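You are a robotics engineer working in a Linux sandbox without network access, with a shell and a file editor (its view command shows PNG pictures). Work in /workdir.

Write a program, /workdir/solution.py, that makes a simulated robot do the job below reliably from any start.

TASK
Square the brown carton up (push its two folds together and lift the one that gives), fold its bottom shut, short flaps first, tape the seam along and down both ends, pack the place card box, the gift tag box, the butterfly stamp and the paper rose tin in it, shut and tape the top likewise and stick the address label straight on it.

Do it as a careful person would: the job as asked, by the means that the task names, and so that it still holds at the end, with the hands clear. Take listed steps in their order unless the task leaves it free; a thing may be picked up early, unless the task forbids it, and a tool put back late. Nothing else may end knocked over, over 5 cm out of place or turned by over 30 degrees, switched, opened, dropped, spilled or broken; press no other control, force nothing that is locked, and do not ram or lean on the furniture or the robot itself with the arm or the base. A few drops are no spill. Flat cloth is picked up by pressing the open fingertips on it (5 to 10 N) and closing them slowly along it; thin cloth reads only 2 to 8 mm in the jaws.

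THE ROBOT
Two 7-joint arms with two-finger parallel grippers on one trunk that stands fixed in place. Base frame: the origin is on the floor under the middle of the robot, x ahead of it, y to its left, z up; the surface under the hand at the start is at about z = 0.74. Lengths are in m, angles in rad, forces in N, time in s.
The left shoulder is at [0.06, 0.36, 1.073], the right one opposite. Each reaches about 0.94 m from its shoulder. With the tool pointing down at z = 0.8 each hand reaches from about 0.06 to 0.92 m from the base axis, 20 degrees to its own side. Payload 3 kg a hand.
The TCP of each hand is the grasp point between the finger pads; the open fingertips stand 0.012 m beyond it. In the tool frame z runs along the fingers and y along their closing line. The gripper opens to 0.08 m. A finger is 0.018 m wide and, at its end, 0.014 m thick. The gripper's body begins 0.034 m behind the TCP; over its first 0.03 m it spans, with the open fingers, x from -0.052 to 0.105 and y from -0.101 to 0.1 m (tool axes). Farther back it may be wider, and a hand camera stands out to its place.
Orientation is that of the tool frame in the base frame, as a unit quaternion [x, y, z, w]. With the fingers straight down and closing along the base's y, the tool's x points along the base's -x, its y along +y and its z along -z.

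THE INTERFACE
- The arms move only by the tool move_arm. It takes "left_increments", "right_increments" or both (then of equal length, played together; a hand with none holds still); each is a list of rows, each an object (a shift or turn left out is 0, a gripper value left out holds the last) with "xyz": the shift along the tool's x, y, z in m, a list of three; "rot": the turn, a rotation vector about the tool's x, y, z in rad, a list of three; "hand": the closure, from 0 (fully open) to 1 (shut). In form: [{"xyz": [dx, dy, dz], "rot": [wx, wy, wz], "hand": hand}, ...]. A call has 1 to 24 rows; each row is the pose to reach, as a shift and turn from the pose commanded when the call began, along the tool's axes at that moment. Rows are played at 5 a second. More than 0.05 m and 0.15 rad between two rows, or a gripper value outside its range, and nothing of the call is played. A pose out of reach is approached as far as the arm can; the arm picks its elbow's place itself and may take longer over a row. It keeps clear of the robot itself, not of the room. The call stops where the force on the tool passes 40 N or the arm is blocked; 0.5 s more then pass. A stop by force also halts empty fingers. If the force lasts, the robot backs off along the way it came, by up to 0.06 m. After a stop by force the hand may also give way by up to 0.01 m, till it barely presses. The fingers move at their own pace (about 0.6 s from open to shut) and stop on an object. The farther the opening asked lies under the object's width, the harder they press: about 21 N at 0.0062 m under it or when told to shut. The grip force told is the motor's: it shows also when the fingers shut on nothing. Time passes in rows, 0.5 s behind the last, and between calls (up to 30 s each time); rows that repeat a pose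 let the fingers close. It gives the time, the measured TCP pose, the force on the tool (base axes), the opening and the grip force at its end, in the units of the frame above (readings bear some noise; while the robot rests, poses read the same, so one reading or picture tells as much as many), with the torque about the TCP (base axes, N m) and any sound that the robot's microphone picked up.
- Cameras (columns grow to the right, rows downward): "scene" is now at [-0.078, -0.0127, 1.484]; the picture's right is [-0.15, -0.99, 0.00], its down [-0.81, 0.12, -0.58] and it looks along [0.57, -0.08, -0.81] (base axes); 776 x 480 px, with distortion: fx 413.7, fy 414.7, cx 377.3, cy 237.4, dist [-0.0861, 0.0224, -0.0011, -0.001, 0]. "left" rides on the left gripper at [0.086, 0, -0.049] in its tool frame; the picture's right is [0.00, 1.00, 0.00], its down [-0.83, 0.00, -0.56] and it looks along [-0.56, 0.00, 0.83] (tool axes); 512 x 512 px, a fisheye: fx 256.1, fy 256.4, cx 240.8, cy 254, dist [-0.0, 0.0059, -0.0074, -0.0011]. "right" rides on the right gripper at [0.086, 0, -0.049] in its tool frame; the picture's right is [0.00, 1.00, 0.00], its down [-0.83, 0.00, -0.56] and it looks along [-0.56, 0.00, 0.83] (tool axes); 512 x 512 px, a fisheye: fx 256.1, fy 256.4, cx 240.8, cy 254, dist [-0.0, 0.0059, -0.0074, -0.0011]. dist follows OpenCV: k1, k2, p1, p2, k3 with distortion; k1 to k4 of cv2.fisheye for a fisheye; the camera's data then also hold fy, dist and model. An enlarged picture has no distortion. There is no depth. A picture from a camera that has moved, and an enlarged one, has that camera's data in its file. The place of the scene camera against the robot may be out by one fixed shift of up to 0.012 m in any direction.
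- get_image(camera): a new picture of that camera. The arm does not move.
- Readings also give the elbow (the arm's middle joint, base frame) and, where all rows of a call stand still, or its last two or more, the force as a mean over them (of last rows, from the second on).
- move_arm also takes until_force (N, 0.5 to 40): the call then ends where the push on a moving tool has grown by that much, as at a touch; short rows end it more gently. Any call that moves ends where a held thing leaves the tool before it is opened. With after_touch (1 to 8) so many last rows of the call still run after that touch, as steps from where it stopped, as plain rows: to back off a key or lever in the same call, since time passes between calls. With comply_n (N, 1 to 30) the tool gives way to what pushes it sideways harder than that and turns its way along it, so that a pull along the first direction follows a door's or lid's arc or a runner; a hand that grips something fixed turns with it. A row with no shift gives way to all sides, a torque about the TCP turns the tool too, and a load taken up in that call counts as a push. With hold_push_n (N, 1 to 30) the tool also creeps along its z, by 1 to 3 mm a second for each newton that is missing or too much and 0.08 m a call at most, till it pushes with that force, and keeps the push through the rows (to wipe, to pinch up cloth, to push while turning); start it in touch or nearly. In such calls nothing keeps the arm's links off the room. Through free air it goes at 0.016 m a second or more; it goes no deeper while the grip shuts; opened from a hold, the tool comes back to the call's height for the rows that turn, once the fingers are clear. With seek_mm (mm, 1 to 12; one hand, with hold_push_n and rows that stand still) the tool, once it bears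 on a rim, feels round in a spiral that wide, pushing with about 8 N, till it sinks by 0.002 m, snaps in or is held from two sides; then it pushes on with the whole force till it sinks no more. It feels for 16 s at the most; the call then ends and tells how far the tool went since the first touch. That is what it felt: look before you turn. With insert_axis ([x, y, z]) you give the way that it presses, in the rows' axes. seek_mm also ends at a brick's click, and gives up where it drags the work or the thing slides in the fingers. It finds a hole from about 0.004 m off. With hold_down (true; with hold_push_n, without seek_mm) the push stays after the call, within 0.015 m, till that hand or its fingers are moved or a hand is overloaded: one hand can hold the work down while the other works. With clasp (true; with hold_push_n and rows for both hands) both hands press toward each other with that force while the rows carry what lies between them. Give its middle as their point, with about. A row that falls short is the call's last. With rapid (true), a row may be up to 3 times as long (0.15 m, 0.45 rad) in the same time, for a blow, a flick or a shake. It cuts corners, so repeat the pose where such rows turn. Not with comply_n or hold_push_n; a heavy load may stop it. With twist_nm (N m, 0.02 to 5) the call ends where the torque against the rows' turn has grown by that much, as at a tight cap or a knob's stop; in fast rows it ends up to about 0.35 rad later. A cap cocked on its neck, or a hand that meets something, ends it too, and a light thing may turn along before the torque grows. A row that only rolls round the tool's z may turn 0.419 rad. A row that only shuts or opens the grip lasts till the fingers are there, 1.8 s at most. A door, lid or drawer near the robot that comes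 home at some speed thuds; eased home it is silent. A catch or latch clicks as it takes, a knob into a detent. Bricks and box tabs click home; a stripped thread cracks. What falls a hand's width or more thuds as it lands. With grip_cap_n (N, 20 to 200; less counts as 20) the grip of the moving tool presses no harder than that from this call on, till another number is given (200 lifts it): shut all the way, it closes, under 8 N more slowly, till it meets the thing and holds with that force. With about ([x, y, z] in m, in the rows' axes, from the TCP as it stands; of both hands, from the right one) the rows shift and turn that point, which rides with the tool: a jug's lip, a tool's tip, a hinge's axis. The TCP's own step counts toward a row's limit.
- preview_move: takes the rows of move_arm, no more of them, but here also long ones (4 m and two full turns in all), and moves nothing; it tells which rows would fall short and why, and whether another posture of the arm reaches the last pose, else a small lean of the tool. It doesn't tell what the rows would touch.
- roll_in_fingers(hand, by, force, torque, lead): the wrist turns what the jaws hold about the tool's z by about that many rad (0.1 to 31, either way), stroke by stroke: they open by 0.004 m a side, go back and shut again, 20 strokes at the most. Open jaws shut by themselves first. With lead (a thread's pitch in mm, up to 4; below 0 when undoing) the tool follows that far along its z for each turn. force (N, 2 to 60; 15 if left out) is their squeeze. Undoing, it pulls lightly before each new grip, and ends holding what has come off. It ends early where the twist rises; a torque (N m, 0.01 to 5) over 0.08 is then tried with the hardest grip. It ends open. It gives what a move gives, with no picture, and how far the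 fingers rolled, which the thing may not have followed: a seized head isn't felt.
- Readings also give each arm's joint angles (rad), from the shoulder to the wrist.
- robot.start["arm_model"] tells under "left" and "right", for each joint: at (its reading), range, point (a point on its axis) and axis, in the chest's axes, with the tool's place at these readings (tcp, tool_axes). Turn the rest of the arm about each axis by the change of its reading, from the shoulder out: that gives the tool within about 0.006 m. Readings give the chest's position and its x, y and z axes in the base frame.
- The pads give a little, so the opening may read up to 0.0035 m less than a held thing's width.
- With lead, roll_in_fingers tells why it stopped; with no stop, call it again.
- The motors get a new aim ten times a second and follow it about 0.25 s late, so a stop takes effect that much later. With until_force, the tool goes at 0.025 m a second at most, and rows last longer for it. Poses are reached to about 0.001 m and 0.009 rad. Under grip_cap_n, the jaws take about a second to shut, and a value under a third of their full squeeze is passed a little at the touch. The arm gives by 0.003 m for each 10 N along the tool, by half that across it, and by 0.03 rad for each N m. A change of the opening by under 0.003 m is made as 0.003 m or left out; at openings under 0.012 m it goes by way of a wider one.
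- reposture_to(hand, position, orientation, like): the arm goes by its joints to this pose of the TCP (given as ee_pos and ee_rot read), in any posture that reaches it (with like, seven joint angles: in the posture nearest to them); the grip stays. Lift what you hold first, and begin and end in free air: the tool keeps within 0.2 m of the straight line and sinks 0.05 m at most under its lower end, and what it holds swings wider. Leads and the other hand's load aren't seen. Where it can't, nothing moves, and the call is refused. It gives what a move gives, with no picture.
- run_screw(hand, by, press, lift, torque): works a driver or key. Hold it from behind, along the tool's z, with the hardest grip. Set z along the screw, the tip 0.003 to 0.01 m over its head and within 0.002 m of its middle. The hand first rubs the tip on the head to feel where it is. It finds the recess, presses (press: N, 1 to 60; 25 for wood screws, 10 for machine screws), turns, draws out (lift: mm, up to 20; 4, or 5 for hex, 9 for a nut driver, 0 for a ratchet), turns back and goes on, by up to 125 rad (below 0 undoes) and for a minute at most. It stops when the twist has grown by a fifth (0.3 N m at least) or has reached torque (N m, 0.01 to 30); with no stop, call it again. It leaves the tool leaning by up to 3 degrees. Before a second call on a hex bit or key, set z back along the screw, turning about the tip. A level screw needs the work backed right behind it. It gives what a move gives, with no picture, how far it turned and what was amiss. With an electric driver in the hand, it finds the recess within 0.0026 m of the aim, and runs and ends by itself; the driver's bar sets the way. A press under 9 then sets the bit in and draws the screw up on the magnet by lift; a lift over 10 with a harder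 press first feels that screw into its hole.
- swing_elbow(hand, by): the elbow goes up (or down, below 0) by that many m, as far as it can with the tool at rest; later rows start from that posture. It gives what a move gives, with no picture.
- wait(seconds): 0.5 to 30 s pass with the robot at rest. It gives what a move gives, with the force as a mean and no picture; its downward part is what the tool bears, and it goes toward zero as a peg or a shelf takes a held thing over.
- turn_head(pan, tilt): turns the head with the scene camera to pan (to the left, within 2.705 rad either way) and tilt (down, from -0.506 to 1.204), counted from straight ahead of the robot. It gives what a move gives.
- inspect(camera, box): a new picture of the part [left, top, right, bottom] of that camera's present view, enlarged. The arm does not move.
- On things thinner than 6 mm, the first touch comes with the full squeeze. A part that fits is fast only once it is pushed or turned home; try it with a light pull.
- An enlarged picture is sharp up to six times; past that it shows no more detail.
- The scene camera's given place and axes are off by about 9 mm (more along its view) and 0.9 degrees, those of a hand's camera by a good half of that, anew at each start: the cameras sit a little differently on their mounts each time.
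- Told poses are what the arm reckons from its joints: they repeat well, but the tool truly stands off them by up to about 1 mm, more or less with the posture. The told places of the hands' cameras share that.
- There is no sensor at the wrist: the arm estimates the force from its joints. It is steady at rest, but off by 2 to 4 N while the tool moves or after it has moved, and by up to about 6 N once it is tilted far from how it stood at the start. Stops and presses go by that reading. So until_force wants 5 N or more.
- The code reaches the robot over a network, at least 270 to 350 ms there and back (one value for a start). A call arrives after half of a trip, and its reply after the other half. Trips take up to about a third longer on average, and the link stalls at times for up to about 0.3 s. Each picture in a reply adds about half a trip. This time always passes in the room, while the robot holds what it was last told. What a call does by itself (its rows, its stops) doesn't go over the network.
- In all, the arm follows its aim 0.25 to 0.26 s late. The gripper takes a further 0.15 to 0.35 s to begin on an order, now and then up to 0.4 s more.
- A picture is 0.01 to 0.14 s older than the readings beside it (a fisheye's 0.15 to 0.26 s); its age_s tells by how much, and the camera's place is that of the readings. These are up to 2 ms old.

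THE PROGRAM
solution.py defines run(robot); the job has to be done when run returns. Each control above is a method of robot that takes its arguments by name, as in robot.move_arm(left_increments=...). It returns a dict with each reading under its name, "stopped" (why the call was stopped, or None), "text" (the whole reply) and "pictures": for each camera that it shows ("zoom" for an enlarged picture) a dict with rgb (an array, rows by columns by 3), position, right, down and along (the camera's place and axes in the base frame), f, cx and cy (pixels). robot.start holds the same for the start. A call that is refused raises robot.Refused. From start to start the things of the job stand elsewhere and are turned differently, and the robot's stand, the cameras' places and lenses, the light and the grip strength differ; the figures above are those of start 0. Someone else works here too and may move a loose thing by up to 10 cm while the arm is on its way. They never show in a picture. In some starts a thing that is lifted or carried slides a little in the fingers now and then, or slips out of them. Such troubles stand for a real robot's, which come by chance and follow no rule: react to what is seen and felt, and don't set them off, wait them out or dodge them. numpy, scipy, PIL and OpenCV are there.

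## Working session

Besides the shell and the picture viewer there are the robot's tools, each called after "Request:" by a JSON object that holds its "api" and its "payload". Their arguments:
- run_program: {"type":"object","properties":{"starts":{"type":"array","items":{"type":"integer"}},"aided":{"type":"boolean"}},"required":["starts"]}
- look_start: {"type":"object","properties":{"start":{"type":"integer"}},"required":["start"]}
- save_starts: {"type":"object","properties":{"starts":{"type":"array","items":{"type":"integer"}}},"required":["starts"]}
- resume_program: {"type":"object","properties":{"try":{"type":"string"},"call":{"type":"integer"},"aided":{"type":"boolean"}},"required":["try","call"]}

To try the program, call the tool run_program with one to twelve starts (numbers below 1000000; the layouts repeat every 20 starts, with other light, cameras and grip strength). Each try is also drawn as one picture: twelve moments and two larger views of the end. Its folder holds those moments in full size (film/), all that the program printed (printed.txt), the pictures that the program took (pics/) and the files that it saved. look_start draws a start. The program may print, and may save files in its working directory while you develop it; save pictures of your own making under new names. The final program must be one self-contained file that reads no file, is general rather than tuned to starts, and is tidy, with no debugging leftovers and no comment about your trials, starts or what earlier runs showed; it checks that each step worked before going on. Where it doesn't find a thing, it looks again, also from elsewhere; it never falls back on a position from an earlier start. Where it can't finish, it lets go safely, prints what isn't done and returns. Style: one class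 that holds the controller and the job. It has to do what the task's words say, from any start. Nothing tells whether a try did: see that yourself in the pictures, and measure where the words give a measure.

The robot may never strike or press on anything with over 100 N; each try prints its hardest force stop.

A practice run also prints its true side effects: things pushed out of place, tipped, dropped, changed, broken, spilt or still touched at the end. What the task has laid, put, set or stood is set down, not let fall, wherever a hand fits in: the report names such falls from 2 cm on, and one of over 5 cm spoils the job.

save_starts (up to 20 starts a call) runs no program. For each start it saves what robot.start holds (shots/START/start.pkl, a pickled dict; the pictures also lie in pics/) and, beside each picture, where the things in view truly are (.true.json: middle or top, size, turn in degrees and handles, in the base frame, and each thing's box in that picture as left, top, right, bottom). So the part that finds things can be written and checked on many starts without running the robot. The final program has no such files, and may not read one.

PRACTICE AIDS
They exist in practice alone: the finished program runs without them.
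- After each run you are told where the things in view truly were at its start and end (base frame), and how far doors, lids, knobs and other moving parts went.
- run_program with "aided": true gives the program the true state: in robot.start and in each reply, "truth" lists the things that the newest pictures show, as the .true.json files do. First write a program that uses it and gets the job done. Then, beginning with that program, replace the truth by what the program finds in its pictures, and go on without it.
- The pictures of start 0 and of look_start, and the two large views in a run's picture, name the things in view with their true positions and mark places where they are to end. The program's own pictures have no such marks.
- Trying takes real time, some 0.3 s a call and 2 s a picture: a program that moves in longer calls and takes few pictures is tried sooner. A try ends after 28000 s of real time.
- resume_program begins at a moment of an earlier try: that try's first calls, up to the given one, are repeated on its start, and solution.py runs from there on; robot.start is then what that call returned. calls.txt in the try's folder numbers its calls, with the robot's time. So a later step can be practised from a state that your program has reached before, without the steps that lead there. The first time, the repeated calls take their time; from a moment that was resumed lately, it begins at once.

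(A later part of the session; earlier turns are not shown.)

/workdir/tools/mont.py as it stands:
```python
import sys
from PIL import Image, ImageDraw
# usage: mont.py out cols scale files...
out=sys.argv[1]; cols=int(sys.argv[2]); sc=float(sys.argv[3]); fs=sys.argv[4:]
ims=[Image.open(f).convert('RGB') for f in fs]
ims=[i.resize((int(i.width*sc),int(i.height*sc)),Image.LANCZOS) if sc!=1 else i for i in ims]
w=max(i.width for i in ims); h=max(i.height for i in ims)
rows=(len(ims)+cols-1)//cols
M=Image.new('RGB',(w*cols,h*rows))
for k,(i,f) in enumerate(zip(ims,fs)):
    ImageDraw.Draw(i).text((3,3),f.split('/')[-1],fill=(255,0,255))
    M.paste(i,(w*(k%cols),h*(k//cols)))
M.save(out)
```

```bash
cd /workdir; cmp solution.py dev/final_i.py && echo same; ls runs | tail -12; ls runs/159_*391*/pics | grep -v json | sed -n 1,200p | tr '\n' ' '; echo; cat runs/159_*391*/printed.txt
```

```text
same
158_start384
158_start389
159_start390
159_start391
159_start392
159_start393
159_start394
159_start395
159_start396
159_start397
159_start398
159_start399
000_left.png 000_right.png 000_scene.png 008_scene.png 009_left.png 010_right.png 013_left.png 014_left.png 015_right.png 016_right.png 019_right.png 024_scene.png 025_scene.png 031_zoom.png 043_zoom.png 049_zoom.png 074_zoom.png 079_zoom.png 095_zoom.png 098_zoom.png 109_zoom.png 120_zoom.png 122_right.png 128_zoom.png 131_zoom.png 135_right.png 138_right.png 174_right.png 179_zoom.png 181_zoom.png 194_zoom.png 197_zoom.png 210_zoom.png 212_right.png 217_zoom.png 221_zoom.png 224_right.png 227_right.png 261_right.png 265_zoom.png 269_zoom.png 282_zoom.png 287_zoom.png 301_zoom.png 304_zoom.png 317_zoom.png 322_zoom.png 325_scene.png 
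Trouble: stopped in row 7 (right hand): the force on the tool passed its limit at 40 N (the readings are from after the stop); the commanded pose is now the measured one.
Trouble: the left hand fell short of its pose.
Trouble: stopped in row 3 (left hand): the force on the tool passed its limit at 40 N (the readings are from after the stop) (hand on the other arm); the commanded pose is now the measured one.
Not done: spread the top flaps, pack the place card box, pack the gift tag box, pack the butterfly stamp, pack the paper rose tin, fold the top shut, tape the top, stick the label on.
```

```bash
cd /workdir; cat src/40_carton.py
```

```text
    # ------------------------------------------------------------------ squaring up and turning over

    def play(self, place, *steps, **options):
        return self.move(*course(place, steps), **options)

    def hover(self, place, step, height, gap, onward=()):
        """Comes down to some way above a step, in a posture in which the arms can take it and the onward ones."""
        goal = placed(place, shifted(step, height * Z))
        aloft = max([1.05] + [TABLE + corners[:, 2].max() + 0.11 for corners in self.shapes])
        above = overhead(goal, aloft)
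        self.rise(goal, aloft)
        for hand in goal:
            steps = [other for other in (goal, placed(place, step), *onward) if hand in other]
            self.prepare(hand, above[hand], [*steps, overhead(steps[-1])])
        self.move(above, above, goal, gap=gap)

    def approach(self, name, step, height, gap, onward=()):
        """Hovers over a thing and looks whether it is still there; if not, finds it anew and comes again."""
        hidden = False
        for _ in range(4):
            place = self.places[name]
            self.hover(place, step, height, gap, onward)
            shows = self.see(name, self.look('scene', place), shown=0.5)
            if apart(self.places[name], place) < 0.014 and (shows or hidden):
                self.places[name] = place
                return place
            self.rest()
            self.places[name] = place
            hidden = apart(self.find(name), place) < 0.014
        raise RuntimeError(f'the {name} does not stay in one place')

    def squaring_place(self, things, tolerance=0.0):
        """Where the hands have most room and reach to square the carton up, and that room.

        It is the carton's own place if that nearly does."""
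        place = self.places['flat carton']
        places = self.grid(place, np.arange(-10, 11) * 0.01, np.arange(-16, 17) * 0.005, np.arange(-9, 10) * 5)
        hands = self.swept(self.squaring())
        whole, walls = block(*BULK['flat carton'][0][:4], 0, count=10), block(-0.07, 0.07, -0.26, 0.11, 0, count=3)
        room = np.min([self.room(hands, places, things), self.room_to_slide(whole, place, places, things),
                       self.room(self.beads(walls), places, ['table edge'])], axis=0)
        strain = (np.maximum(np.abs(places[:, 3] - 4) - 14, 0) / 500
                  + np.maximum(np.abs(places[:, 0] - 0.51) - 0.09, 0) / 4
                  + self.cramp([shifted(self.clasp(STAND_UP, 0, 0.03), -0.08 * Y)], places, 0.36) / 4)
        way = apart(places, place)
        merit = np.minimum(room, 0.013) - strain - 0.03 * way
        best = way.argmin() if merit[way.argmin()] > merit.max() - tolerance else merit.argmax()
        return places[best], room[best]

    def make_room(self):
        """Slides the gun aside if it is too near the carton for the one hand or too near the shoulder for the other."""
        things = self.around_carton()
        cramp = self.cramp([self.at_gun(*GUN_HELD)], self.places['gun'][None], GUN_SPAN)
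        if self.squaring_place(things)[1] < 0.003 or cramp > 0.03:
            work = self.swept(course(self.squaring_place(things - {'gun'})[0], self.squaring()))
            self.slide_gun(lambda: self.gun_stand([self.at_gun(*GUN_HELD)], 'flat carton', work=work))

    def slide_flat(self, tolerance):
        """Slides the flat carton to where it is best squared up."""
        for _ in range(3):
            place, goal = self.places['flat carton'], self.squaring_place(self.around_carton(), tolerance)[0]
            if apart(goal, place) == 0:
                return
            there = self.approach('flat carton', self.on_flat(0.0125), 0.07, 0, [placed(goal, self.on_flat(0.0085))])
            if apart(there, place) == 0:
                self.play(place, self.on_flat(0.017), pace=0.02)
                self.play(place, self.on_flat(0.0085), pace=0.003)
                self.play(goal, self.on_flat(0.0085), pace=0.005)
                self.shift(SIDE, 0.02 * Z, pace=0.01)
                self.rest()
                self.places['flat carton'], tolerance = goal, 0.008
                self.find('flat carton')

    def squeeze(self, place):
        """How hard the two hands press toward each other."""
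        return (self.force('left') - self.force('right')) @ heading(place[3] + 90) / 2

    def flatten(self):
        """Presses a carton that has sprung back half open flat again, following its top round the creases."""
        steps = [shifted({'right': self.at_folds(angle, 0, 0)['right']}, (0, 0.13, 0.0037))
                 for angle in range(72, -1, -12)]
        place = self.places['flat carton']
        self.hover(place, steps[0], 0.03, 0, course(place, steps))
        if not self.play(place, *steps, pace=0.005, dwell=20, until_force=22):
            raise RuntimeError('the carton does not go flat again')
        self.shift(['right'], 0.05 * Z, pace=0.01)
        self.rest()
        self.find('flat carton')

    def reach_folds(self, gape):
        """Brings the fingertips down beside the two folds of the flat carton, and tells its place."""
        for attempt in range(4):
            self.slide_flat(0.008 if attempt else 0.003)
            place, steps = self.places['flat carton'], self.raising(gape)
            onward = course(place, steps + self.overbending())
            if apart(self.approach('flat carton', steps[0], 0.07, 0.048, onward), place) == 0:
                self.play(place, shifted(steps[0], 0.015 * Z), pace=0.03)
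                self.play(place, steps[0], pace=0.004)
                return place
        raise RuntimeError('the flat carton does not stay in one place')

    def open_folds(self, most):
        """Pushes the folds together and lifts the right one, lower each time until the fingertips catch its crease.

        most is the angle by which the carton may gape."""
        place = self.reach_folds(most)
        free = self.squeeze(place)
        for gape in np.arange(most, 1, -0.3):
            steps = self.raising(gape)
            self.play(place, steps[1], pace=0.005)
            self.play(place, *steps[2:4], pace=0.005)
            if self.squeeze(place) - free > 7:
                self.opened = True
                self.play(place, *steps[4:6], pace=0.005)
                if self.squeeze(place) - free < 13:
                    return place
                self.play(place, *steps[4::-1], pace=0.005)
                break
            again = shifted({'right': self.raising(gape - 0.3)[0]['right']}, -0.007 * Y)
            self.play(place, shifted(again, 0.02 * Z), again, pace=0.01)
        raise RuntimeError('the right fold does not give')

    def square_up(self):
        """Opens the flat carton and bends its walls on past upright, as the card springs back."""
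        if self.opened:
            self.flatten()
        place, steps = self.open_folds(10 if self.opened else 2.5), self.raising()
        self.play(place, *steps[6:8], pace=0.01)
        before, down_the_wall = self.pose('right')[0], (turn(Z, place[3]) * turn(X, -52)).apply(Y)
        self.shift(['right'], 0.004 * down_the_wall, pace=0.002)
        if (self.pose('right')[0] - before) @ down_the_wall > 0.002:
            raise RuntimeError('the fingertips have slipped off the edge of the wall')
        self.play(place, *steps[8:], pace=0.01)
        left = {'left': steps[-1]['left']}
        self.play(place, shifted(left, (0, 0.02, 0.002)), pace=0.004, until_force=30)  # the fold drops off with a jolt
        self.play(place, shifted(left, (0, 0.04, 0.04)), shifted(left, (0, 0.1, 0.2)))
        self.play(place, *self.overbending()[:6], pace=0.01)
        self.play(place, *self.overbending()[6:], pace=0.01)
        self.shift(['right'], 0.02 * Z, pace=0.006)
        self.shift(['right'], 0.1 * Z - 0.05 * Y, roughly=True)
        self.leave(np.append(spot(place, (0, -0.08, 0)), place[3]), lying(BOTTOM_UP, 87, 83, 79, 75), 0)

    def leave(self, place, shapes, doubt=0.014):
        """Takes the hands away and looks whether the carton has the place and one of the shapes that it should."""
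        self.rest()
        self.places['carton'], self.shapes = place, shapes
        if apart(self.find('carton'), place) < doubt:
            self.places['carton'] = place

    def station(self, mid, *steps):
        """The place with the most room to fold and tape the carton at, and to take these steps too."""
        top = mid + LID
        turning = [placed(np.array([0, 0, 0, yaw]), self.at_corners(diagonal, top - 0.025, 0.02))
                   for diagonal, yaws in ((1, (0, 50, 100)), (-1, (-80, -40, 0))) for yaw in yaws]
        folding = [self.beside_long_flaps(mid + HINGE, SPREAD if mid == UPRIGHT else 0)]
        taping = [self.with_roller(0.113, top, 50), self.with_roller(0.13, top - 0.055, 80)]
        places = self.grid(np.array([0, 0, TABLE, -15]), np.arange(0.4, 0.585, 0.005), np.arange(-0.07, 0.24, 0.005), 0)
        things = self.around_carton()
        room = np.min([self.room(self.swept(turning + folding + list(steps)), places, things),
                       self.room(self.swept(taping), places, things - {'gun'}),
                       self.room(self.beads(disc(0, 0, 0.137, 0, count=48)), places, things),
                       self.room(self.beads(disc(0, 0, 0.118, 0)), places, ['table edge'])], axis=0)
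        if mid == UPRIGHT:
            room = np.min([room] + [self.grasps(name, places)[1].max(0) + 0.004 for name in GOODS], axis=0)
        strain = (0.05 * np.linalg.norm(places[:, :2] - (0.51, 0.05), axis=1)
                  + (self.cramp(turning, places, 0.35) + self.cramp(steps, places, 0.25)) / 4)
        return self.roomiest(places, room, strain)

    def roll_over(self, hold, goal, shapes, angle=90, lift=0.025):
        """Clasps the carton by its end walls, lifts it, rolls it by an angle away from the robot and sets it down."""
        def rolling(start):
            return [placed(start + (goal - start) * share, self.clasp(hold, angle * share, -0.0035, lift))
                    for share in np.linspace(0, 1, 16)]

        leaving = course(goal, [self.clasp(hold, angle, *row) for row in ((0.015, 0), (0.02, 0.06), (0.04, 0.12))])
        place = self.approach('carton', self.clasp(hold, 0, 0.03), 0.06, 0.04, rolling(self.places['carton']) + leaving)
        self.play(place, self.clasp(hold, 0, 0.02), pace=0.012)
        free = self.squeeze(place)
        self.play(place, self.clasp(hold, 0, -0.0035), pace=0.004)
        if self.squeeze(place) - free < 2.5:
            raise RuntimeError('the carton is not between the hands')
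        self.move(rolling(place)[0], pace=0.008)
        self.move(*rolling(place)[1:])
        self.play(goal, self.clasp(hold, angle, -0.0035), pace=0.004)
        for step, pace in zip(leaving, (0.005, 0.03, 0.045)):
            self.move(step, pace=pace)
        self.leave(goal, shapes)

    def fetch(self, mid, goal=None):
        """Slides the standing carton back to its site, or to another goal, if the hands have room at its ends."""
        hold, place, goal = sliding(mid), self.places['carton'], self.places['site'] if goal is None else goal
        room = self.room(self.swept([self.clasp(hold, 0, 0.02)]), np.array([place, goal]), self.around_carton())
        if apart(place, goal) > (0.01 if self.jams else 0.025) and room.min() > 0:
            self.rest()
            self.roll_over(hold, goal, self.shapes, 0, 0)

    def stand_up(self):
        gun = self.places['gun']
        self.places['gun'] = self.gun_stand([self.at_gun(*GUN_HELD)])
        self.places['site'] = self.station(BOTTOM_UP, self.clasp(STAND_UP, 90, 0.015), self.clasp(LAY_DOWN, 0, 0.015))
        self.places['gun'] = gun
        self.roll_over(STAND_UP, self.places['site'], standing(BOTTOM_UP, 0, True))

    def lay_down(self):
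        places = self.grid(self.places['carton'], np.arange(-8, 13) * 0.01, np.arange(-8, 9) * 0.01,
                           np.arange(-2, 7) * 5)
        steps = [self.clasp(LAY_DOWN, 90, 0.015), self.clasp(SET_UPRIGHT, 0, 0.015)]
        room = np.min([self.room(self.swept(steps), places, self.around_carton()),
                       self.room(self.beads(block(-0.127, 0.053, -END, END, 0)), places, self.around_carton()),
                       self.room(self.beads(block(-0.06, 0.053, -END, END, 0)), places, ['table edge'])], axis=0)
        strain = (0.06 * np.linalg.norm((places - (0.55, 0.05, TABLE, -5)) * (1, 0.5, 0, 0.003), axis=1)
                  + self.cramp(steps, places, 0.3) / 4)
        self.roll_over(LAY_DOWN, self.roomiest(places, room, strain), lying(LID, 87.5, 90))

    def set_upright(self):
        self.places['site'] = self.station(UPRIGHT, self.clasp(SET_UPRIGHT, 90, 0.015))
        self.roll_over(SET_UPRIGHT, self.places['site'], standing(UPRIGHT, 0, True))

    def turn_on(self, mid, diagonal, yaw, onward):
        """Turns the shut carton to a yaw at its site, between fingers that stand round two opposite corners.

        Its ends are alike, so from then on it counts as being at the onward yaw."""
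        def turning(start):
            return [placed(start + (goal - start) * k / 20, self.at_corners(diagonal, height, 0.0005))
                    for k in range(21)]

        site, height = self.places['site'], mid + LID - 0.025
        goal, clear = site + (0, 0, 0, yaw), self.at_corners(diagonal, height, 0.014)
        place = self.approach('carton', clear, 0.06, 0.05, turning(self.places['carton']))
        self.play(place, clear, pace=0.02)
        self.move(turning(place)[0], pace=0.004)
        for first in (0, 5, 10, 15):
            self.places['carton'] = place + (goal - place) * (first + 2.5) / 20
            self.move(*turning(place)[first + 1:first + 6])
        self.play(goal, clear, pace=0.004)
        self.play(goal, shifted(clear, 0.06 * Z), pace=0.02)
        self.leave(site + (0, 0, 0, onward), self.shapes, 0)

    # ------------------------------------------------------------------ the flaps

    def fold_short_flaps(self, hinge, most):
        """Bends the short flaps right down to the end walls, from where they spring back to about level."""
        steps = [self.at_short_flaps(hinge, angle, np.interp(angle, (0, 90), (0.055, 0.038)),
                                     np.clip(165 - angle, -3, 30))
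                 for angle in (-14, 0, 30, 60, 90, 110, 125, 140, 150, 160, 168, most, most, 160, 140, 120, 100, 80)]
        steps.append(shifted(steps[1], 0.1 * Z))
        place = self.approach('carton', steps[0], 0.09, 0.08, course(self.places['carton'], steps))
        self.play(place, steps[0], pace=0.03)
        for part in (steps[1:8], steps[8:13], steps[13:-1]):
            self.play(place, *part, pace=0.007)
        self.play(place, steps[-1])

    def fold_long_flaps(self, hinge, spread):
        """Folds the long flaps down from how far they lean out. Returns False if they catch on the short ones."""
        start = self.beside_long_flaps(hinge, spread)
        steps = [self.at_long_flaps(hinge, angle, np.interp(angle, (0, 90), (0.052, 0.037)), min(15 + 0.3 * angle, 30))
                 for angle in (0, 15, 30, 45, 60, 75, 90, 100)]
        away = shifted(self.at_long_flaps(hinge, -10, 0.06, 15), 0.05 * Z)
        place = self.approach('carton', start, 0.06, 0.032, course(self.places['carton'], [*steps, away]))
        free = self.play(place, start, *steps[:4], pace=0.006, until_force=18)
        if free:
            self.play(place, *steps[4:], pace=0.006)
            self.play(place, self.at_long_flaps(hinge, 30, 0.06, 24), pace=0.01)
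        self.play(place, away)
        return free

    def fold_flaps(self, mid, spread):
        self.fetch(mid)
        for most in (175, 180, 184):
            self.fold_short_flaps(mid + HINGE, most)
            self.shapes = standing(mid, -spread)
            if self.fold_long_flaps(mid + HINGE, spread):
                return self.leave(self.places['carton'], standing(mid, 42))
        raise RuntimeError('the long flaps catch on the short ones')

    def spread_flaps(self):
        """Bends the long top flaps outward, so that a hand fits in between."""
        self.fetch(UPRIGHT)
        hinge = UPRIGHT + HINGE
        start = self.at_long_flaps(hinge, 14, 0.06, 30, -1)
        bending = [self.at_long_flaps(hinge, angle, 0.06, 30 + angle / 4, -1) for angle in range(0, -91, -15)]
        easing = [self.at_long_flaps(hinge, angle, 0.06, 10, -1) for angle in (-65, -40, -15)]
        place = self.approach('carton', start, 0.08, 0.032, course(self.places['carton'], bending + easing))
        self.play(place, start, pace=0.02)
        self.play(place, *bending, pace=0.007)
        self.play(place, *easing, pace=0.01)
        self.leave(place, standing(UPRIGHT, -SPREAD, True))
```

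```bash
cd /workdir; d=runs/159_start391; python3 tools/mont.py /tmp/m391.png 3 0.8 $d/pics/282_zoom.png $d/pics/287_zoom.png $d/pics/301_zoom.png $d/pics/304_zoom.png $d/pics/317_zoom.png $d/pics/322_zoom.png $d/pics/325_scene.png; sed -n '235,300p' $d/calls.txt | cut -c1-200; ls $d
```

```text
235 534.4 s move_arm
236 535.7 s move_arm
237 538.0 s move_arm
238 541.0 s reposture_to
239 544.1 s reposture_to
240 545.3 s move_arm
241 545.6 s inspect
242 550.8 s reposture_to
243 554.4 s reposture_to
244 556.5 s move_arm
245 556.8 s inspect
246 559.4 s move_arm
247 561.5 s move_arm
248 563.2 s move_arm
249 567.1 s move_arm
250 569.4 s move_arm
251 571.0 s move_arm
252 572.6 s move_arm
253 573.8 s move_arm
254 576.1 s move_arm
255 579.1 s reposture_to
256 583.0 s reposture_to
257 584.1 s move_arm
258 584.5 s inspect
259 589.5 s reposture_to
260 592.9 s move_arm
261 593.2 s inspect
262 595.7 s move_arm
263 598.1 s move_arm
264 599.9 s move_arm
265 601.9 s move_arm
266 603.9 s move_arm
267 607.9 s reposture_to
268 612.2 s reposture_to
269 613.3 s move_arm
270 617.3 s reposture_to
271 621.1 s reposture_to
272 623.2 s move_arm
273 623.6 s inspect
274 626.4 s move_arm
275 629.6 s reposture_to
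276 632.9 s reposture_to
277 634.0 s move_arm
278 634.4 s inspect
279 636.5 s move_arm
280 637.6 s move_arm
281 638.0 s get_image
282 642.9 s move_arm
283 644.6 s move_arm
284 647.3 s move_arm
285 650.4 s move_arm
286 654.0 s reposture_to
287 656.8 s reposture_to
288 658.6 s move_arm
289 662.9 s reposture_to
290 664.2 s move_arm
291 666.1 s move_arm
292 668.0 s move_arm
293 670.0 s move_arm
294 673.4 s reposture_to
295 674.6 s move_arm
calls.txt
film
film.png
pics
printed.txt
solution.py
```

View /tmp/m391.png

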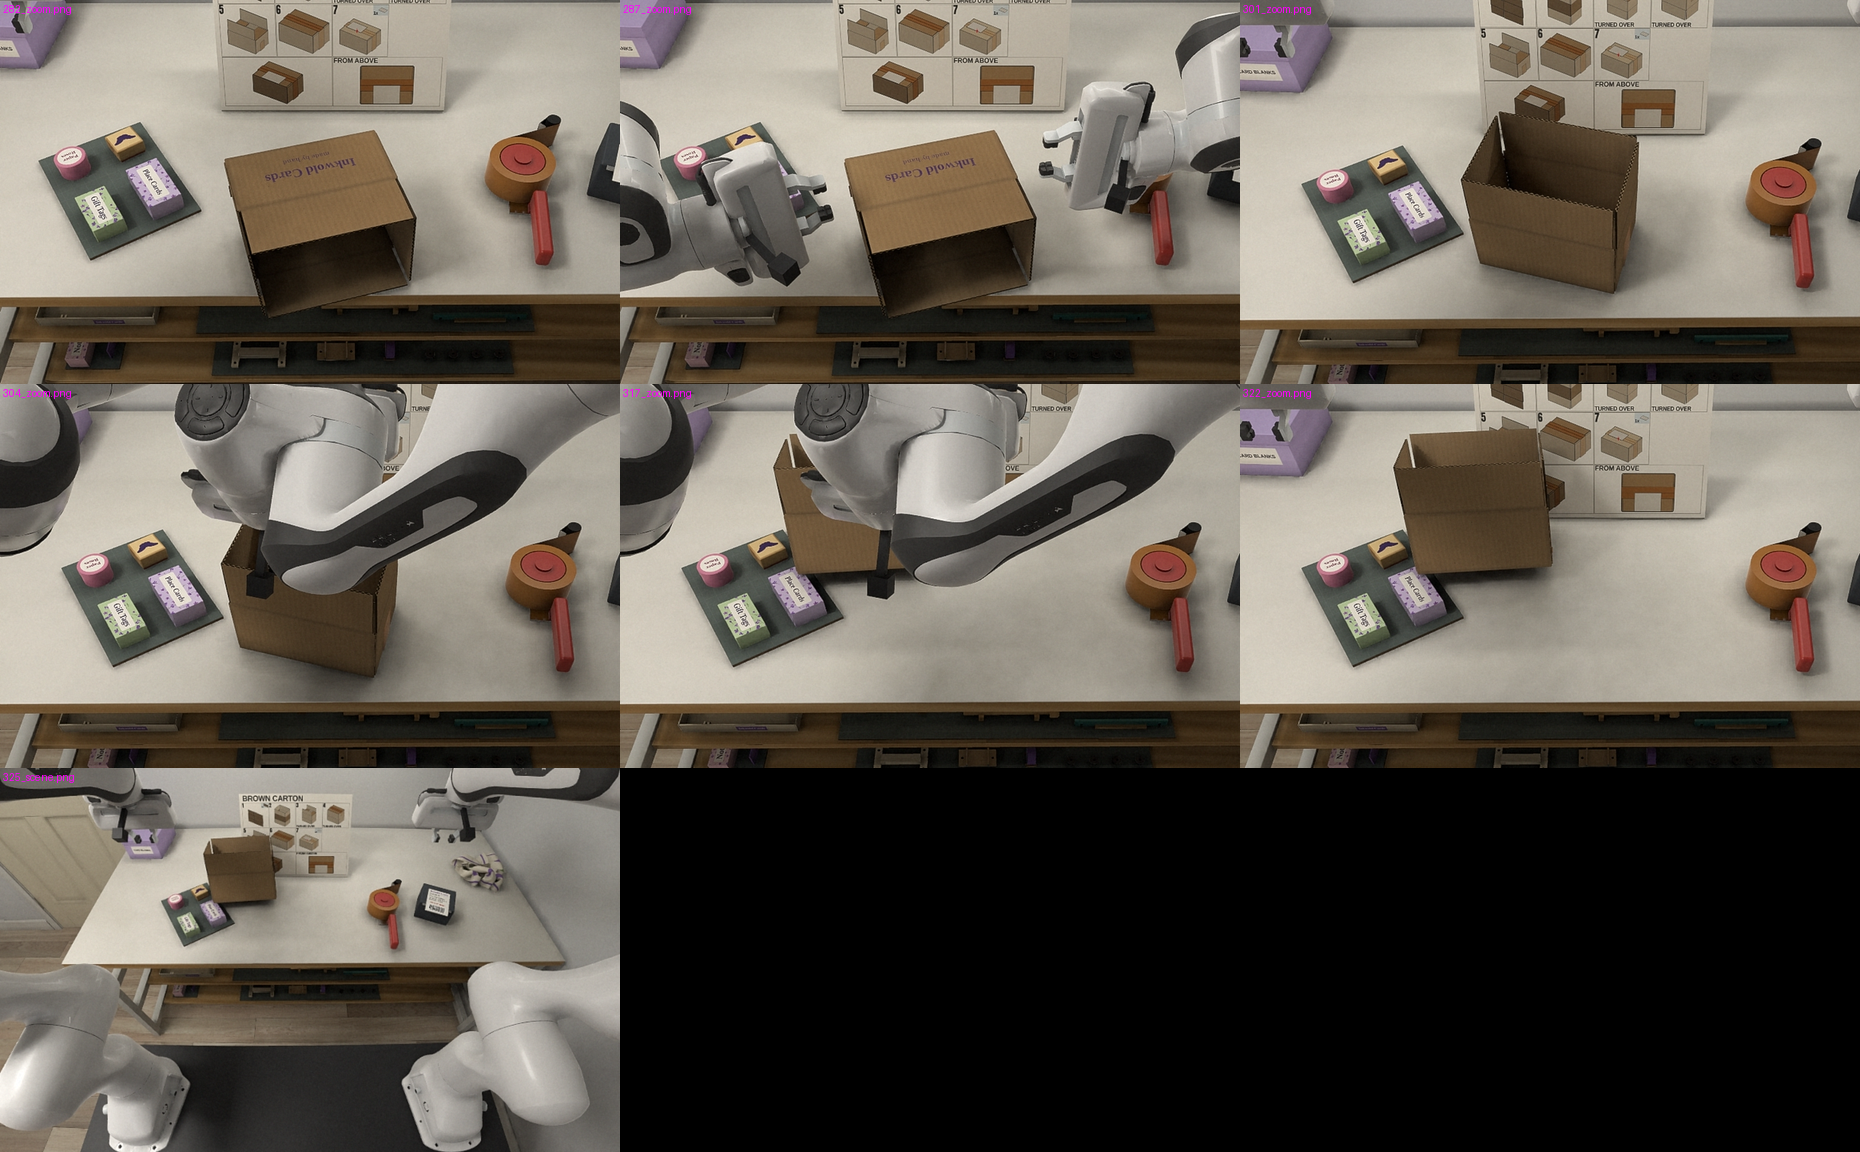

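```bash
cd /workdir; cat src/10_move.py; grep -n "def at_long_flaps" -A22 src/30_poses.py; cat src/90_run.py
```

```text
class CartonPacker:
    def __init__(self, robot):
        self.robot = robot
        self.state = dict(robot.start)
        self.arms = robot.start['arm_model']
        self.aim = {hand: self.pose(hand) for hand in SIDE}
        self.places = {}
        self.whites = {}
        self.mounts = {camera: (np.zeros(3), Rotation.identity()) for camera in ('scene', *SIDE)}
        self.opened = False  # whether the flat carton has been bent open
        self.shapes = []  # those that the carton may have by now
        self.outsets = {hand: self.joints(hand) for hand in SIDE}  # the postures in which the last steps began
        self.jams = []  # outsets from which a hand fell short in the present action
        self.held = {}  # what each hand carries or holds down
        self.stray = None  # what has slipped out of a hand and is not found yet
        self.scene = None
        self.wall = None  # the y at which the table ends at the wall on the right
        self.gun_home = self.gun_left = None  # where the gun belongs, and where the hand last left it
        self.lowering = None  # the steps that lay the gun down when it hangs from the hand

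    # ------------------------------------------------------------------ moving

    def call(self, control, **arguments):
        try:
            reply = getattr(self.robot, control)(**arguments)
        except self.robot.Refused as refusal:
            raise RuntimeError(f'{control} was refused: {refusal}') from refusal
        self.state.update(reply)
        return reply

    def pose(self, hand):
        return np.array(self.state[f'{hand}_ee_pos']), Rotation.from_quat(self.state[f'{hand}_ee_rot'])

    def force(self, hand):
        return np.array(self.state[f'{hand}_force'])

    def gap(self, hand):
        return self.state[f'{hand}_finger_gap']

    def joints(self, hand):
        return np.array([self.state[f'{hand}_joint angles']])

    def arrived(self, hand):
        """Whether the hand is at its aim, allowing for how far the arm gives under load."""
        (point, attitude), (aim, aimed) = self.pose(hand), self.aim[hand]
        return (np.linalg.norm(point - aim) < 0.006 + np.linalg.norm(self.force(hand)) / 2200
                and (attitude.inv() * aimed).magnitude() < 0.08)

    def increments(self, hands, steps, **closure):
        """Steps as the robot takes them: from the present aim and along the tool's axes."""
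        rows = {}
        for hand in hands:
            origin, back = self.aim[hand][0], self.aim[hand][1].inv()
            rows[f'{hand}_increments'] = [
                {'xyz': back.apply(step[hand][0] - origin).tolist(), 'rot': (back * step[hand][1]).as_rotvec().tolist(),
                 **closure} for step in steps if hand in step]
        return rows

    def move(self, *steps, pace=0.045, gap=None, dwell=0, roughly=False, **options):
        """Goes through the steps in straight lines, pace m a row.

        Returns False if until_force ended it or if, going roughly, a hand fell short."""
        hands = [hand for hand in SIDE if any(hand in step for step in steps)]
        rows = rows_through({hand: self.aim[hand] for hand in hands}, steps, pace)
        rows += rows[-1:] * dwell
        closure = {} if gap is None else {'hand': 1 - gap / 0.08}
        for first in range(0, len(rows), 24):
            batch = rows[first:first + 24]
            stopped = self.call('move_arm', **self.increments(hands, batch, **closure), **options)['stopped'] or ''
            self.aim.update(batch[-1])
            short = [hand for hand in hands if not self.arrived(hand)]
            if stopped or short:
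                self.aim.update({hand: self.pose(hand) for hand in SIDE if hand in hands or f'{hand} hand' in stopped})
            self.check_loads(stopped)
            if 'left the tool' in stopped:  # it was only brushed, not carried
                row = int(re.search(r'row (\d+)', stopped)[1])
                return self.move(*rows[first + row - 1:], pace=pace, gap=gap, roughly=roughly, **options)
            if 'until_force' in options if stopped else short and roughly:
                return False
            if stopped or short:
                self.jams += [(hand, self.outsets[hand]) for hand in short]
                raise RuntimeError(stopped or f'the {short[0]} hand fell short of its pose')
        return True

    def check_loads(self, stopped):
        """Raises if the gun or one of the goods has slipped in or out of a hand, and notes where that was."""
        widths = {'gun': HANDLE, **{name: size[1] for name, size in GOODS.items()}}
        for hand, name in list(self.held.items()):
            gone = 'left the tool' in stopped and f'{hand} hand' in stopped
            if name == 'gun' and self.gap(hand) > HANDLE + 0.006:
                self.held[hand] = 'wedged gun'
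                raise RuntimeError('the gun has slipped askew in the fingers')
            if name in widths and (gone or self.gap(hand) < widths[name] - 0.008):
                self.lose(hand, name)
                raise RuntimeError(f'the {name} slipped out of the {hand} hand')

    def lose(self, hand, name):
        del self.held[hand]
        self.stray, self.lowering = name, None
        self.places[name] = np.append(self.pose(hand)[0][:2], (TABLE, 0))

    def shift(self, hands, by, **options):
        return self.move(shifted({hand: self.aim[hand] for hand in hands}, by), **options)

    def grip(self, hand, gap, **options):
        self.move({hand: self.aim[hand]}, gap=gap, dwell=3, **options)

    def press(self, hand, direction, force, most):
        """Goes on along a direction until the hand is pushed back with that force or the work gives way.

        Tells how far it went."""
        free, gone, given = self.force(hand), 0.0, 0.0
        while (missing := force - (free - self.force(hand)) @ direction) > 0 and given < 0.0025:
            if gone > most:
                raise RuntimeError(f'the {hand} hand found nothing to press on')
            stride = np.clip(missing / 2200, 0.0008, 0.003)
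            self.shift([hand], stride * direction)
            gone, given = gone + stride, given + stride * (missing < force / 2)
        return gone

    def repose(self, hand, pose, like):
        """Goes through free air by the joints, into the posture nearest to the given one. Tells whether it can."""
        try:
            reply = self.robot.reposture_to(hand=hand, position=pose[0].tolist(),
                                            orientation=pose[1].as_quat().tolist(), like=list(like))
        except self.robot.Refused:
            return False
        self.state.update(reply)
        self.aim[hand] = self.pose(hand)
        self.check_loads(reply['stopped'] or '')
        if reply['stopped']:
            raise RuntimeError(reply['stopped'])
        return True

    def repose_by_halves(self, hand, pose, like):
        """Goes into a posture by way of the one halfway there, unless the tool sinks or swings far for that."""
        halfway, ends = (self.joints(hand) + like) / 2, np.array([self.aim[hand][0], pose[0]])
        _, _, (point,), attitude = self.chain(hand, halfway)
        return (point[2] > ends[:, 2].min() - 0.02 and np.linalg.norm(point - ends.mean(0)) < 0.25
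                and self.repose(hand, (point, attitude[0]), halfway[0]) and self.repose(hand, pose, like))

    def chain(self, hand, joints):
        """For rows of joint angles: a point on each joint's axis, the axes, the TCP and the tool's attitude."""
        arm, spin, shift, points, axes = self.arms[hand], np.eye(3), np.array(self.state['chest position']), [], []
        for point, axis, angles in zip(arm['point'], arm['axis'], (joints - arm['at']).T):
            points.append(shift + spin @ point)
            axes.append(spin @ unit(axis))
            spin = spin @ Rotation.from_rotvec(np.outer(angles, unit(axis))).as_matrix()
            shift = points[-1] - spin @ point
        return points, axes, shift + spin @ arm['tcp'], Rotation.from_matrix(spin @ np.transpose(arm['tool_axes']))

    def toward(self, hand, joints, pose):
        """Brings rows of joint angles nearer to a pose by the least change, as the robot does.

        Also tells what leeway each had: at the joints' limits, to keep the elbow up and out of view, to keep the
        arm off the wall on its right, between the bulges of its forearm and its shoulder, and, for taping, to keep
        the shoulder from turning over."""
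        (points, axes, tcp, attitude), side = self.chain(hand, joints), SIDE[hand]
        miss = np.c_[pose[0] - tcp, (pose[1] * attitude.inv()).as_rotvec()]
        slopes = np.stack([np.hstack(np.broadcast_arrays(np.cross(axis, tcp - point), axis))
                           for point, axis in zip(points, axes)], 1)
        change = (slopes @ np.linalg.solve(slopes.swapaxes(1, 2) @ slopes + 1e-4 * np.eye(6), miss[..., None]))[..., 0]
        (low, high), elbow = np.transpose(self.arms[hand]['range']), points[3]
        forearm = points[5] + axes[4] * ((elbow - points[5]) * axes[4]).sum(1, keepdims=True)
        bulges = np.min([np.linalg.norm(points[5] - side * 0.09 * axes[5] - points[1] + out * axes[1], axis=1)
                         for out in (-0.075, 0.075)], axis=0)
        leeway = np.c_[joints - low, high - joints, 3 * (side * elbow[:, 1] - 0.15), 3 * (elbow[:, 2] - 1),
                       6 * (np.minimum(elbow[:, 1] - 0.015, forearm[:, 1]) - self.wall - 0.01), 6 * (bulges - 0.13),
                       joints[:, 1] + (0.6 if self.held.get('left') == 'flaps' else 9),
                       1 - 20 * np.linalg.norm(miss, axis=1)]
        return joints + change / np.maximum(np.abs(change).max(1, keepdims=True) / 0.5, 1), leeway

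    def strain(self, hand, joints, pose, steps):
        """How near the arm comes to its limits on its way from a pose through the steps, for each posture to start in.

        Each limit that it reaches counts as 1; those that it passes count more, and so does a jam from that posture.
        As the arm may swing its elbow a little otherwise, the postures on either side count too."""
        jammed = sum(np.abs(joints - outset).max(1) < 0.5 for other, outset in self.jams if other == hand)
        least, joints = np.inf, np.vstack([joints + swing * np.eye(7)[2] for swing in (-0.2, 0, 0.2)])
        for row in rows_through({hand: pose}, steps):
            joints, leeway = self.toward(hand, self.toward(hand, joints, row[hand])[0], row[hand])
            least = np.minimum(least, leeway)
        strain = (np.exp(-np.maximum(least, 0) / LEEWAY) - np.minimum(least, 0) / LEEWAY).sum(1)
        return np.average(np.minimum(strain, 12).reshape(3, -1), axis=0, weights=(1, 4, 1)) + 2 * jammed

    def prepare(self, hand, pose, steps, most=np.inf):
        """Goes to a pose in another posture if the arm has too little leeway to take the steps from there as it is.

        No joint turns by more than most for that."""
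        self.outsets[hand] = self.joints(hand)
        as_it_is = self.strain(hand, self.joints(hand), self.aim[hand], [{hand: pose}, *steps])[0]
        if as_it_is < 0.2:
            return
        low, high = np.clip(np.transpose(self.arms[hand]['range']), self.joints(hand) - most, self.joints(hand) + most)
        postures = np.random.default_rng(0).uniform(low, high, (400, 7))
        for _ in range(25):
            postures, leeway = self.toward(hand, np.clip(postures, low, high), pose)
        postures = postures[(leeway.min(1) > 0) & (leeway[:, -1] > 0.9)]
        if not len(postures):
            return
        strain = self.strain(hand, postures, pose, [{hand: pose}, *steps])
        strain += 0.02 * np.abs(postures - self.joints(hand)).sum(1) + (postures[:, 1] < -0.6)  # shoulder turned over
        better = []
        while strain.min() < as_it_is - 0.05:
            better.append(postures[strain.argmin()])
            strain[np.abs(postures - better[-1]).max(1) < 0.5] = np.inf
        if (any(self.repose(hand, pose, posture) for posture in better)
                or as_it_is > 2.5 and any(self.repose_by_halves(hand, pose, posture) for posture in better)):
            self.outsets[hand] = self.joints(hand)

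    def carry(self, hand, *steps):
        """Takes a load through the steps, if need be with the elbow swung or from higher up in another posture."""
        self.prepare(hand, self.aim[hand], steps, most=0.8)
        if self.strain(hand, self.joints(hand), self.aim[hand], steps)[0] > 2.5:
            self.rise([hand], 1.15)
            self.prepare(hand, overhead(steps[0], 1.15)[hand], steps)
        self.move(steps[0], *steps)

    def rise(self, hands, height=1.05):
        low = {hand: self.aim[hand] for hand in hands if self.aim[hand][0][2] < height - 0.005}
        if low and not self.move(overhead(low, height), roughly=True):
            if min(self.aim[hand][0][2] for hand in low) < height - 0.06:
                raise RuntimeError('a hand cannot be raised')

    def rest(self, hands=tuple(SIDE)):
        """Takes the hands that hold at most the label up and aside, out of the scene camera's view of the work."""
        hands = [hand for hand in hands if self.held.get(hand) in (None, 'label')]
        if not hands:
            return
        homes = {hand: (np.array([0.6, 0.4 * SIDE[hand], 1.08]), DOWN) for hand in hands}
        raised = overhead({hand: self.aim[hand] for hand in hands}, 1.08)
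        parted = {hand: (point + SIDE[hand] * np.clip(0.25 - SIDE[hand] * point[1], 0, 0.1) * Y, attitude)
                  for hand, (point, attitude) in raised.items()}
        self.move(raised, raised, parted, roughly=True)
        for hand in hands:
            if self.aim[hand][0][2] < 1.0:
                self.move(overhead({hand: self.aim[hand]}, 1.08), roughly=True)
            far = np.abs(self.joints(hand) - AT_REST).max() > 0.6
            if far and not self.repose(hand, homes[hand], AT_REST):
                self.move({hand: (homes[hand][0], self.aim[hand][1])}, roughly=True)
                if not self.repose(hand, homes[hand], AT_REST):
                    self.repose_by_halves(hand, homes[hand], AT_REST)
        self.move(homes)

60:    def at_long_flaps(hinge, angle, radius, tilt, face=1):
61-        """The left hand on the far long flap and the right hand on the near one."""
62-        step = {}
63-        for hand, side in SIDE.items():
64-            along, normal = turn(Y, -side * angle).apply([Z, side * face * X])
65-            lead = 0.003 + 0.0088 * abs(np.cos(np.radians(angle + tilt)))
66-            step[hand] = bring(TIP, (side * 0.076, 0, hinge + 0.004) + radius * along + lead * normal,
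67-                               turn(Y, side * tilt) * DOWN)
68-        return step
69-
70-    @staticmethod
71-    def beside_long_flaps(hinge, spread):
72-        """The fingers just outside the edges of the long flaps, which lean out by an angle."""
73-        reach = 0.101 + 0.076 * np.sin(np.radians(spread))
74-        return {hand: bring(TIP, (side * reach, 0, hinge + 0.043), turn(Y, side * (15 - spread / 3)) * DOWN)
75-                for hand, side in SIDE.items()}
76-
77-    @staticmethod
78-    def at_corners(diagonal, height, gap):
79-        """Two opposite corners of the carton, each between the half-open fingers of a hand."""
80-        step = {}
81-        for hand, side in SIDE.items():
82-            corner, out = side * np.array([diagonal * FLANK, END, 0]), side * unit((diagonal, 1, 0))
    # ------------------------------------------------------------------ the job

    def steps(self):
        """What is to be done, each step with its actions. An action that fails can be begun again."""
        return [('find the things', self.survey),
                ('square the carton up', self.make_room, self.square_up),
                ('stand it bottom up', self.stand_up),
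                ('fold the bottom shut', lambda: self.fold_flaps(BOTTOM_UP, 0)),
                ('tape the bottom', *self.taping(BOTTOM_UP)),
                ('turn the carton over', self.lay_down, self.set_upright),
                ('spread the top flaps', self.spread_flaps),
                *((f'pack the {name}', lambda name=name: self.pack(name)) for name in GOODS),
                ('fold the top shut', lambda: self.fold_flaps(UPRIGHT, SPREAD)),
                ('tape the top', *self.taping(UPRIGHT), self.tidy_gun),
                ('stick the label on', self.lay_label, self.smooth_label)]

    def let_go(self):
        """Puts back what the hands carry, lets go of all else and takes them away."""
        for hand in SIDE:
            name = self.held.get(hand)
            if name == 'gun':
                self.shift([hand], 0.06 * Z - 0.06 * heading(self.places['carton'][3] + 90), pace=0.01)
                self.put_gun_down()
            elif name == 'wedged gun':
                self.ground_gun()
            elif name in GOODS:
                self.put_back(name)
            elif name != 'flaps':
                gap = 0 if name == 'label' else min(self.gap(hand) + 0.015, 0.08)
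                self.shift([hand], 0.02 * Z, pace=0.005, gap=gap, roughly=True)
        if self.held.get('left') == 'flaps':
            self.release_flaps()
        self.rest()

    def put_label_back(self, hand):
        place = within(self.places['feeder'], (0.02, 0, 0, 0))
        self.make_way(hand)
        self.hover(place, self.laying(hand)[0], 0.02, None)
        self.play(place, *self.laying(hand), pace=0.005)
        self.release_label(hand, place)
        self.rest()

    def attempt(self, action):
        self.jams = []
        for _ in range(3):
            try:
                if self.stray:
                    self.find_stray()
                action()
                return True
            except RuntimeError as trouble:
                if not self.recover(trouble):
                    break
        return False

    def recover(self, trouble):
        print(f'Trouble: {trouble}.')
        for _ in range(3):
            try:
                self.let_go()
                return True
            except RuntimeError as error:
                print(f'Trouble in letting go: {error}.')
        return False

    def run(self):
        steps = self.steps()
        while steps and all(self.attempt(action) for action in steps[0][1:]):
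            steps.pop(0)
        for hand in [hand for hand, name in self.held.items() if name == 'label']:
            self.attempt(lambda: self.put_label_back(hand))
        print('Not done: ' + ', '.join(step[0] for step in steps) + '.' if steps else 'The job is done.')


def run(robot):
    CartonPacker(robot).run()
```

```bash
cd /workdir; ls -d runs/*start371 runs/*start351 runs/*start383; ls runs/156_start371/pics | grep -v json | tr '\n' ' '; echo; ls runs/157_start383/pics | grep -v json | tr '\n' ' '; cat runs/157_start383/printed.txt; ls runs/159_start391/film
```

```text
runs/145_start351
runs/154_start351
runs/155_start351
runs/156_start371
runs/157_start383
runs/158_start371
000_left.png 000_right.png 000_scene.png 008_scene.png 009_left.png 010_right.png 013_left.png 014_left.png 015_right.png 016_right.png 019_right.png 024_scene.png 025_scene.png 031_zoom.png 043_zoom.png 049_zoom.png 074_zoom.png 079_zoom.png 095_zoom.png 098_zoom.png 109_zoom.png 120_zoom.png 122_right.png 128_zoom.png 131_zoom.png 135_right.png 138_right.png 174_right.png 179_zoom.png 181_zoom.png 194_zoom.png 196_zoom.png 210_zoom.png 212_right.png 217_zoom.png 220_zoom.png 224_right.png 227_right.png 263_right.png 267_zoom.png 270_zoom.png 284_zoom.png 289_zoom.png 303_zoom.png 306_zoom.png 315_zoom.png 317_left.png 320_left.png 324_left.png 327_left.png 330_left.png 335_left.png 338_left.png 341_left.png 345_left.png 348_left.png 351_left.png 357_zoom.png 364_left.png 367_left.png 372_zoom.png 380_left.png 383_left.png 388_zoom.png 396_left.png 399_left.png 404_zoom.png 411_zoom.png 421_zoom.png 431_zoom.png 434_right.png 439_zoom.png 442_zoom.png 445_right.png 448_right.png 484_right.png 488_zoom.png 490_zoom.png 502_zoom.png 506_zoom.png 518_zoom.png 520_right.png 526_zoom.png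 529_zoom.png 533_right.png 536_right.png 568_right.png 572_zoom.png 573_zoom.png 574_zoom.png 576_right.png 582_zoom.png 585_zoom.png 601_zoom.png 617_zoom.png 618_zoom.png 
000_left.png 000_right.png 000_scene.png 007_scene.png 008_left.png 009_right.png 012_left.png 013_left.png 014_right.png 015_right.png 018_right.png 024_scene.png 025_scene.png 031_zoom.png 056_zoom.png 062_zoom.png 079_zoom.png 082_zoom.png 094_zoom.png 105_zoom.png 108_right.png 114_zoom.png 117_zoom.png 119_right.png 123_right.png 132_right.png 136_right.png 176_right.png 180_zoom.png 182_zoom.png 196_zoom.png 198_zoom.png 211_zoom.png 213_right.png 219_zoom.png 222_zoom.png 225_right.png 229_right.png 265_right.png 269_zoom.png 272_zoom.png 286_zoom.png 291_zoom.png 305_zoom.png 308_zoom.png 321_zoom.png 326_zoom.png 331_zoom.png 339_zoom.png 341_left.png 344_left.png 350_zoom.png 357_left.png 360_left.png 366_zoom.png 373_left.png 376_left.png 381_zoom.png 389_left.png 392_left.png 397_zoom.png 405_zoom.png 414_zoom.png 425_zoom.png 427_right.png 432_zoom.png 435_zoom.png 437_right.png 440_right.png 449_right.png 452_right.png 487_right.png 492_zoom.png 495_zoom.png 507_zoom.png 509_zoom.png 522_zoom.png 524_right.png 530_zoom.png 533_zoom.png 536_right.png 539_right.png 573_right.png 577_zoom.png 578_zoom.png 579_zoom.png 581_right.png 588_zoom.png 590_zoom.png 606_zoom.png 621_zoom.png 622_zoom.png Trouble: stopped in row 7 (right hand): the force on the tool passed its limit at 40 N (the readings are from after the stop); the commanded pose is now the measured one.
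The job is done.
00_0s.png
01_21s.png
02_53s.png
03_83s.png
04_109s.png
05_163s.png
06_211s.png
07_299s.png
08_374s.png
09_465s.png
10_638s.png
11_675s.png
```

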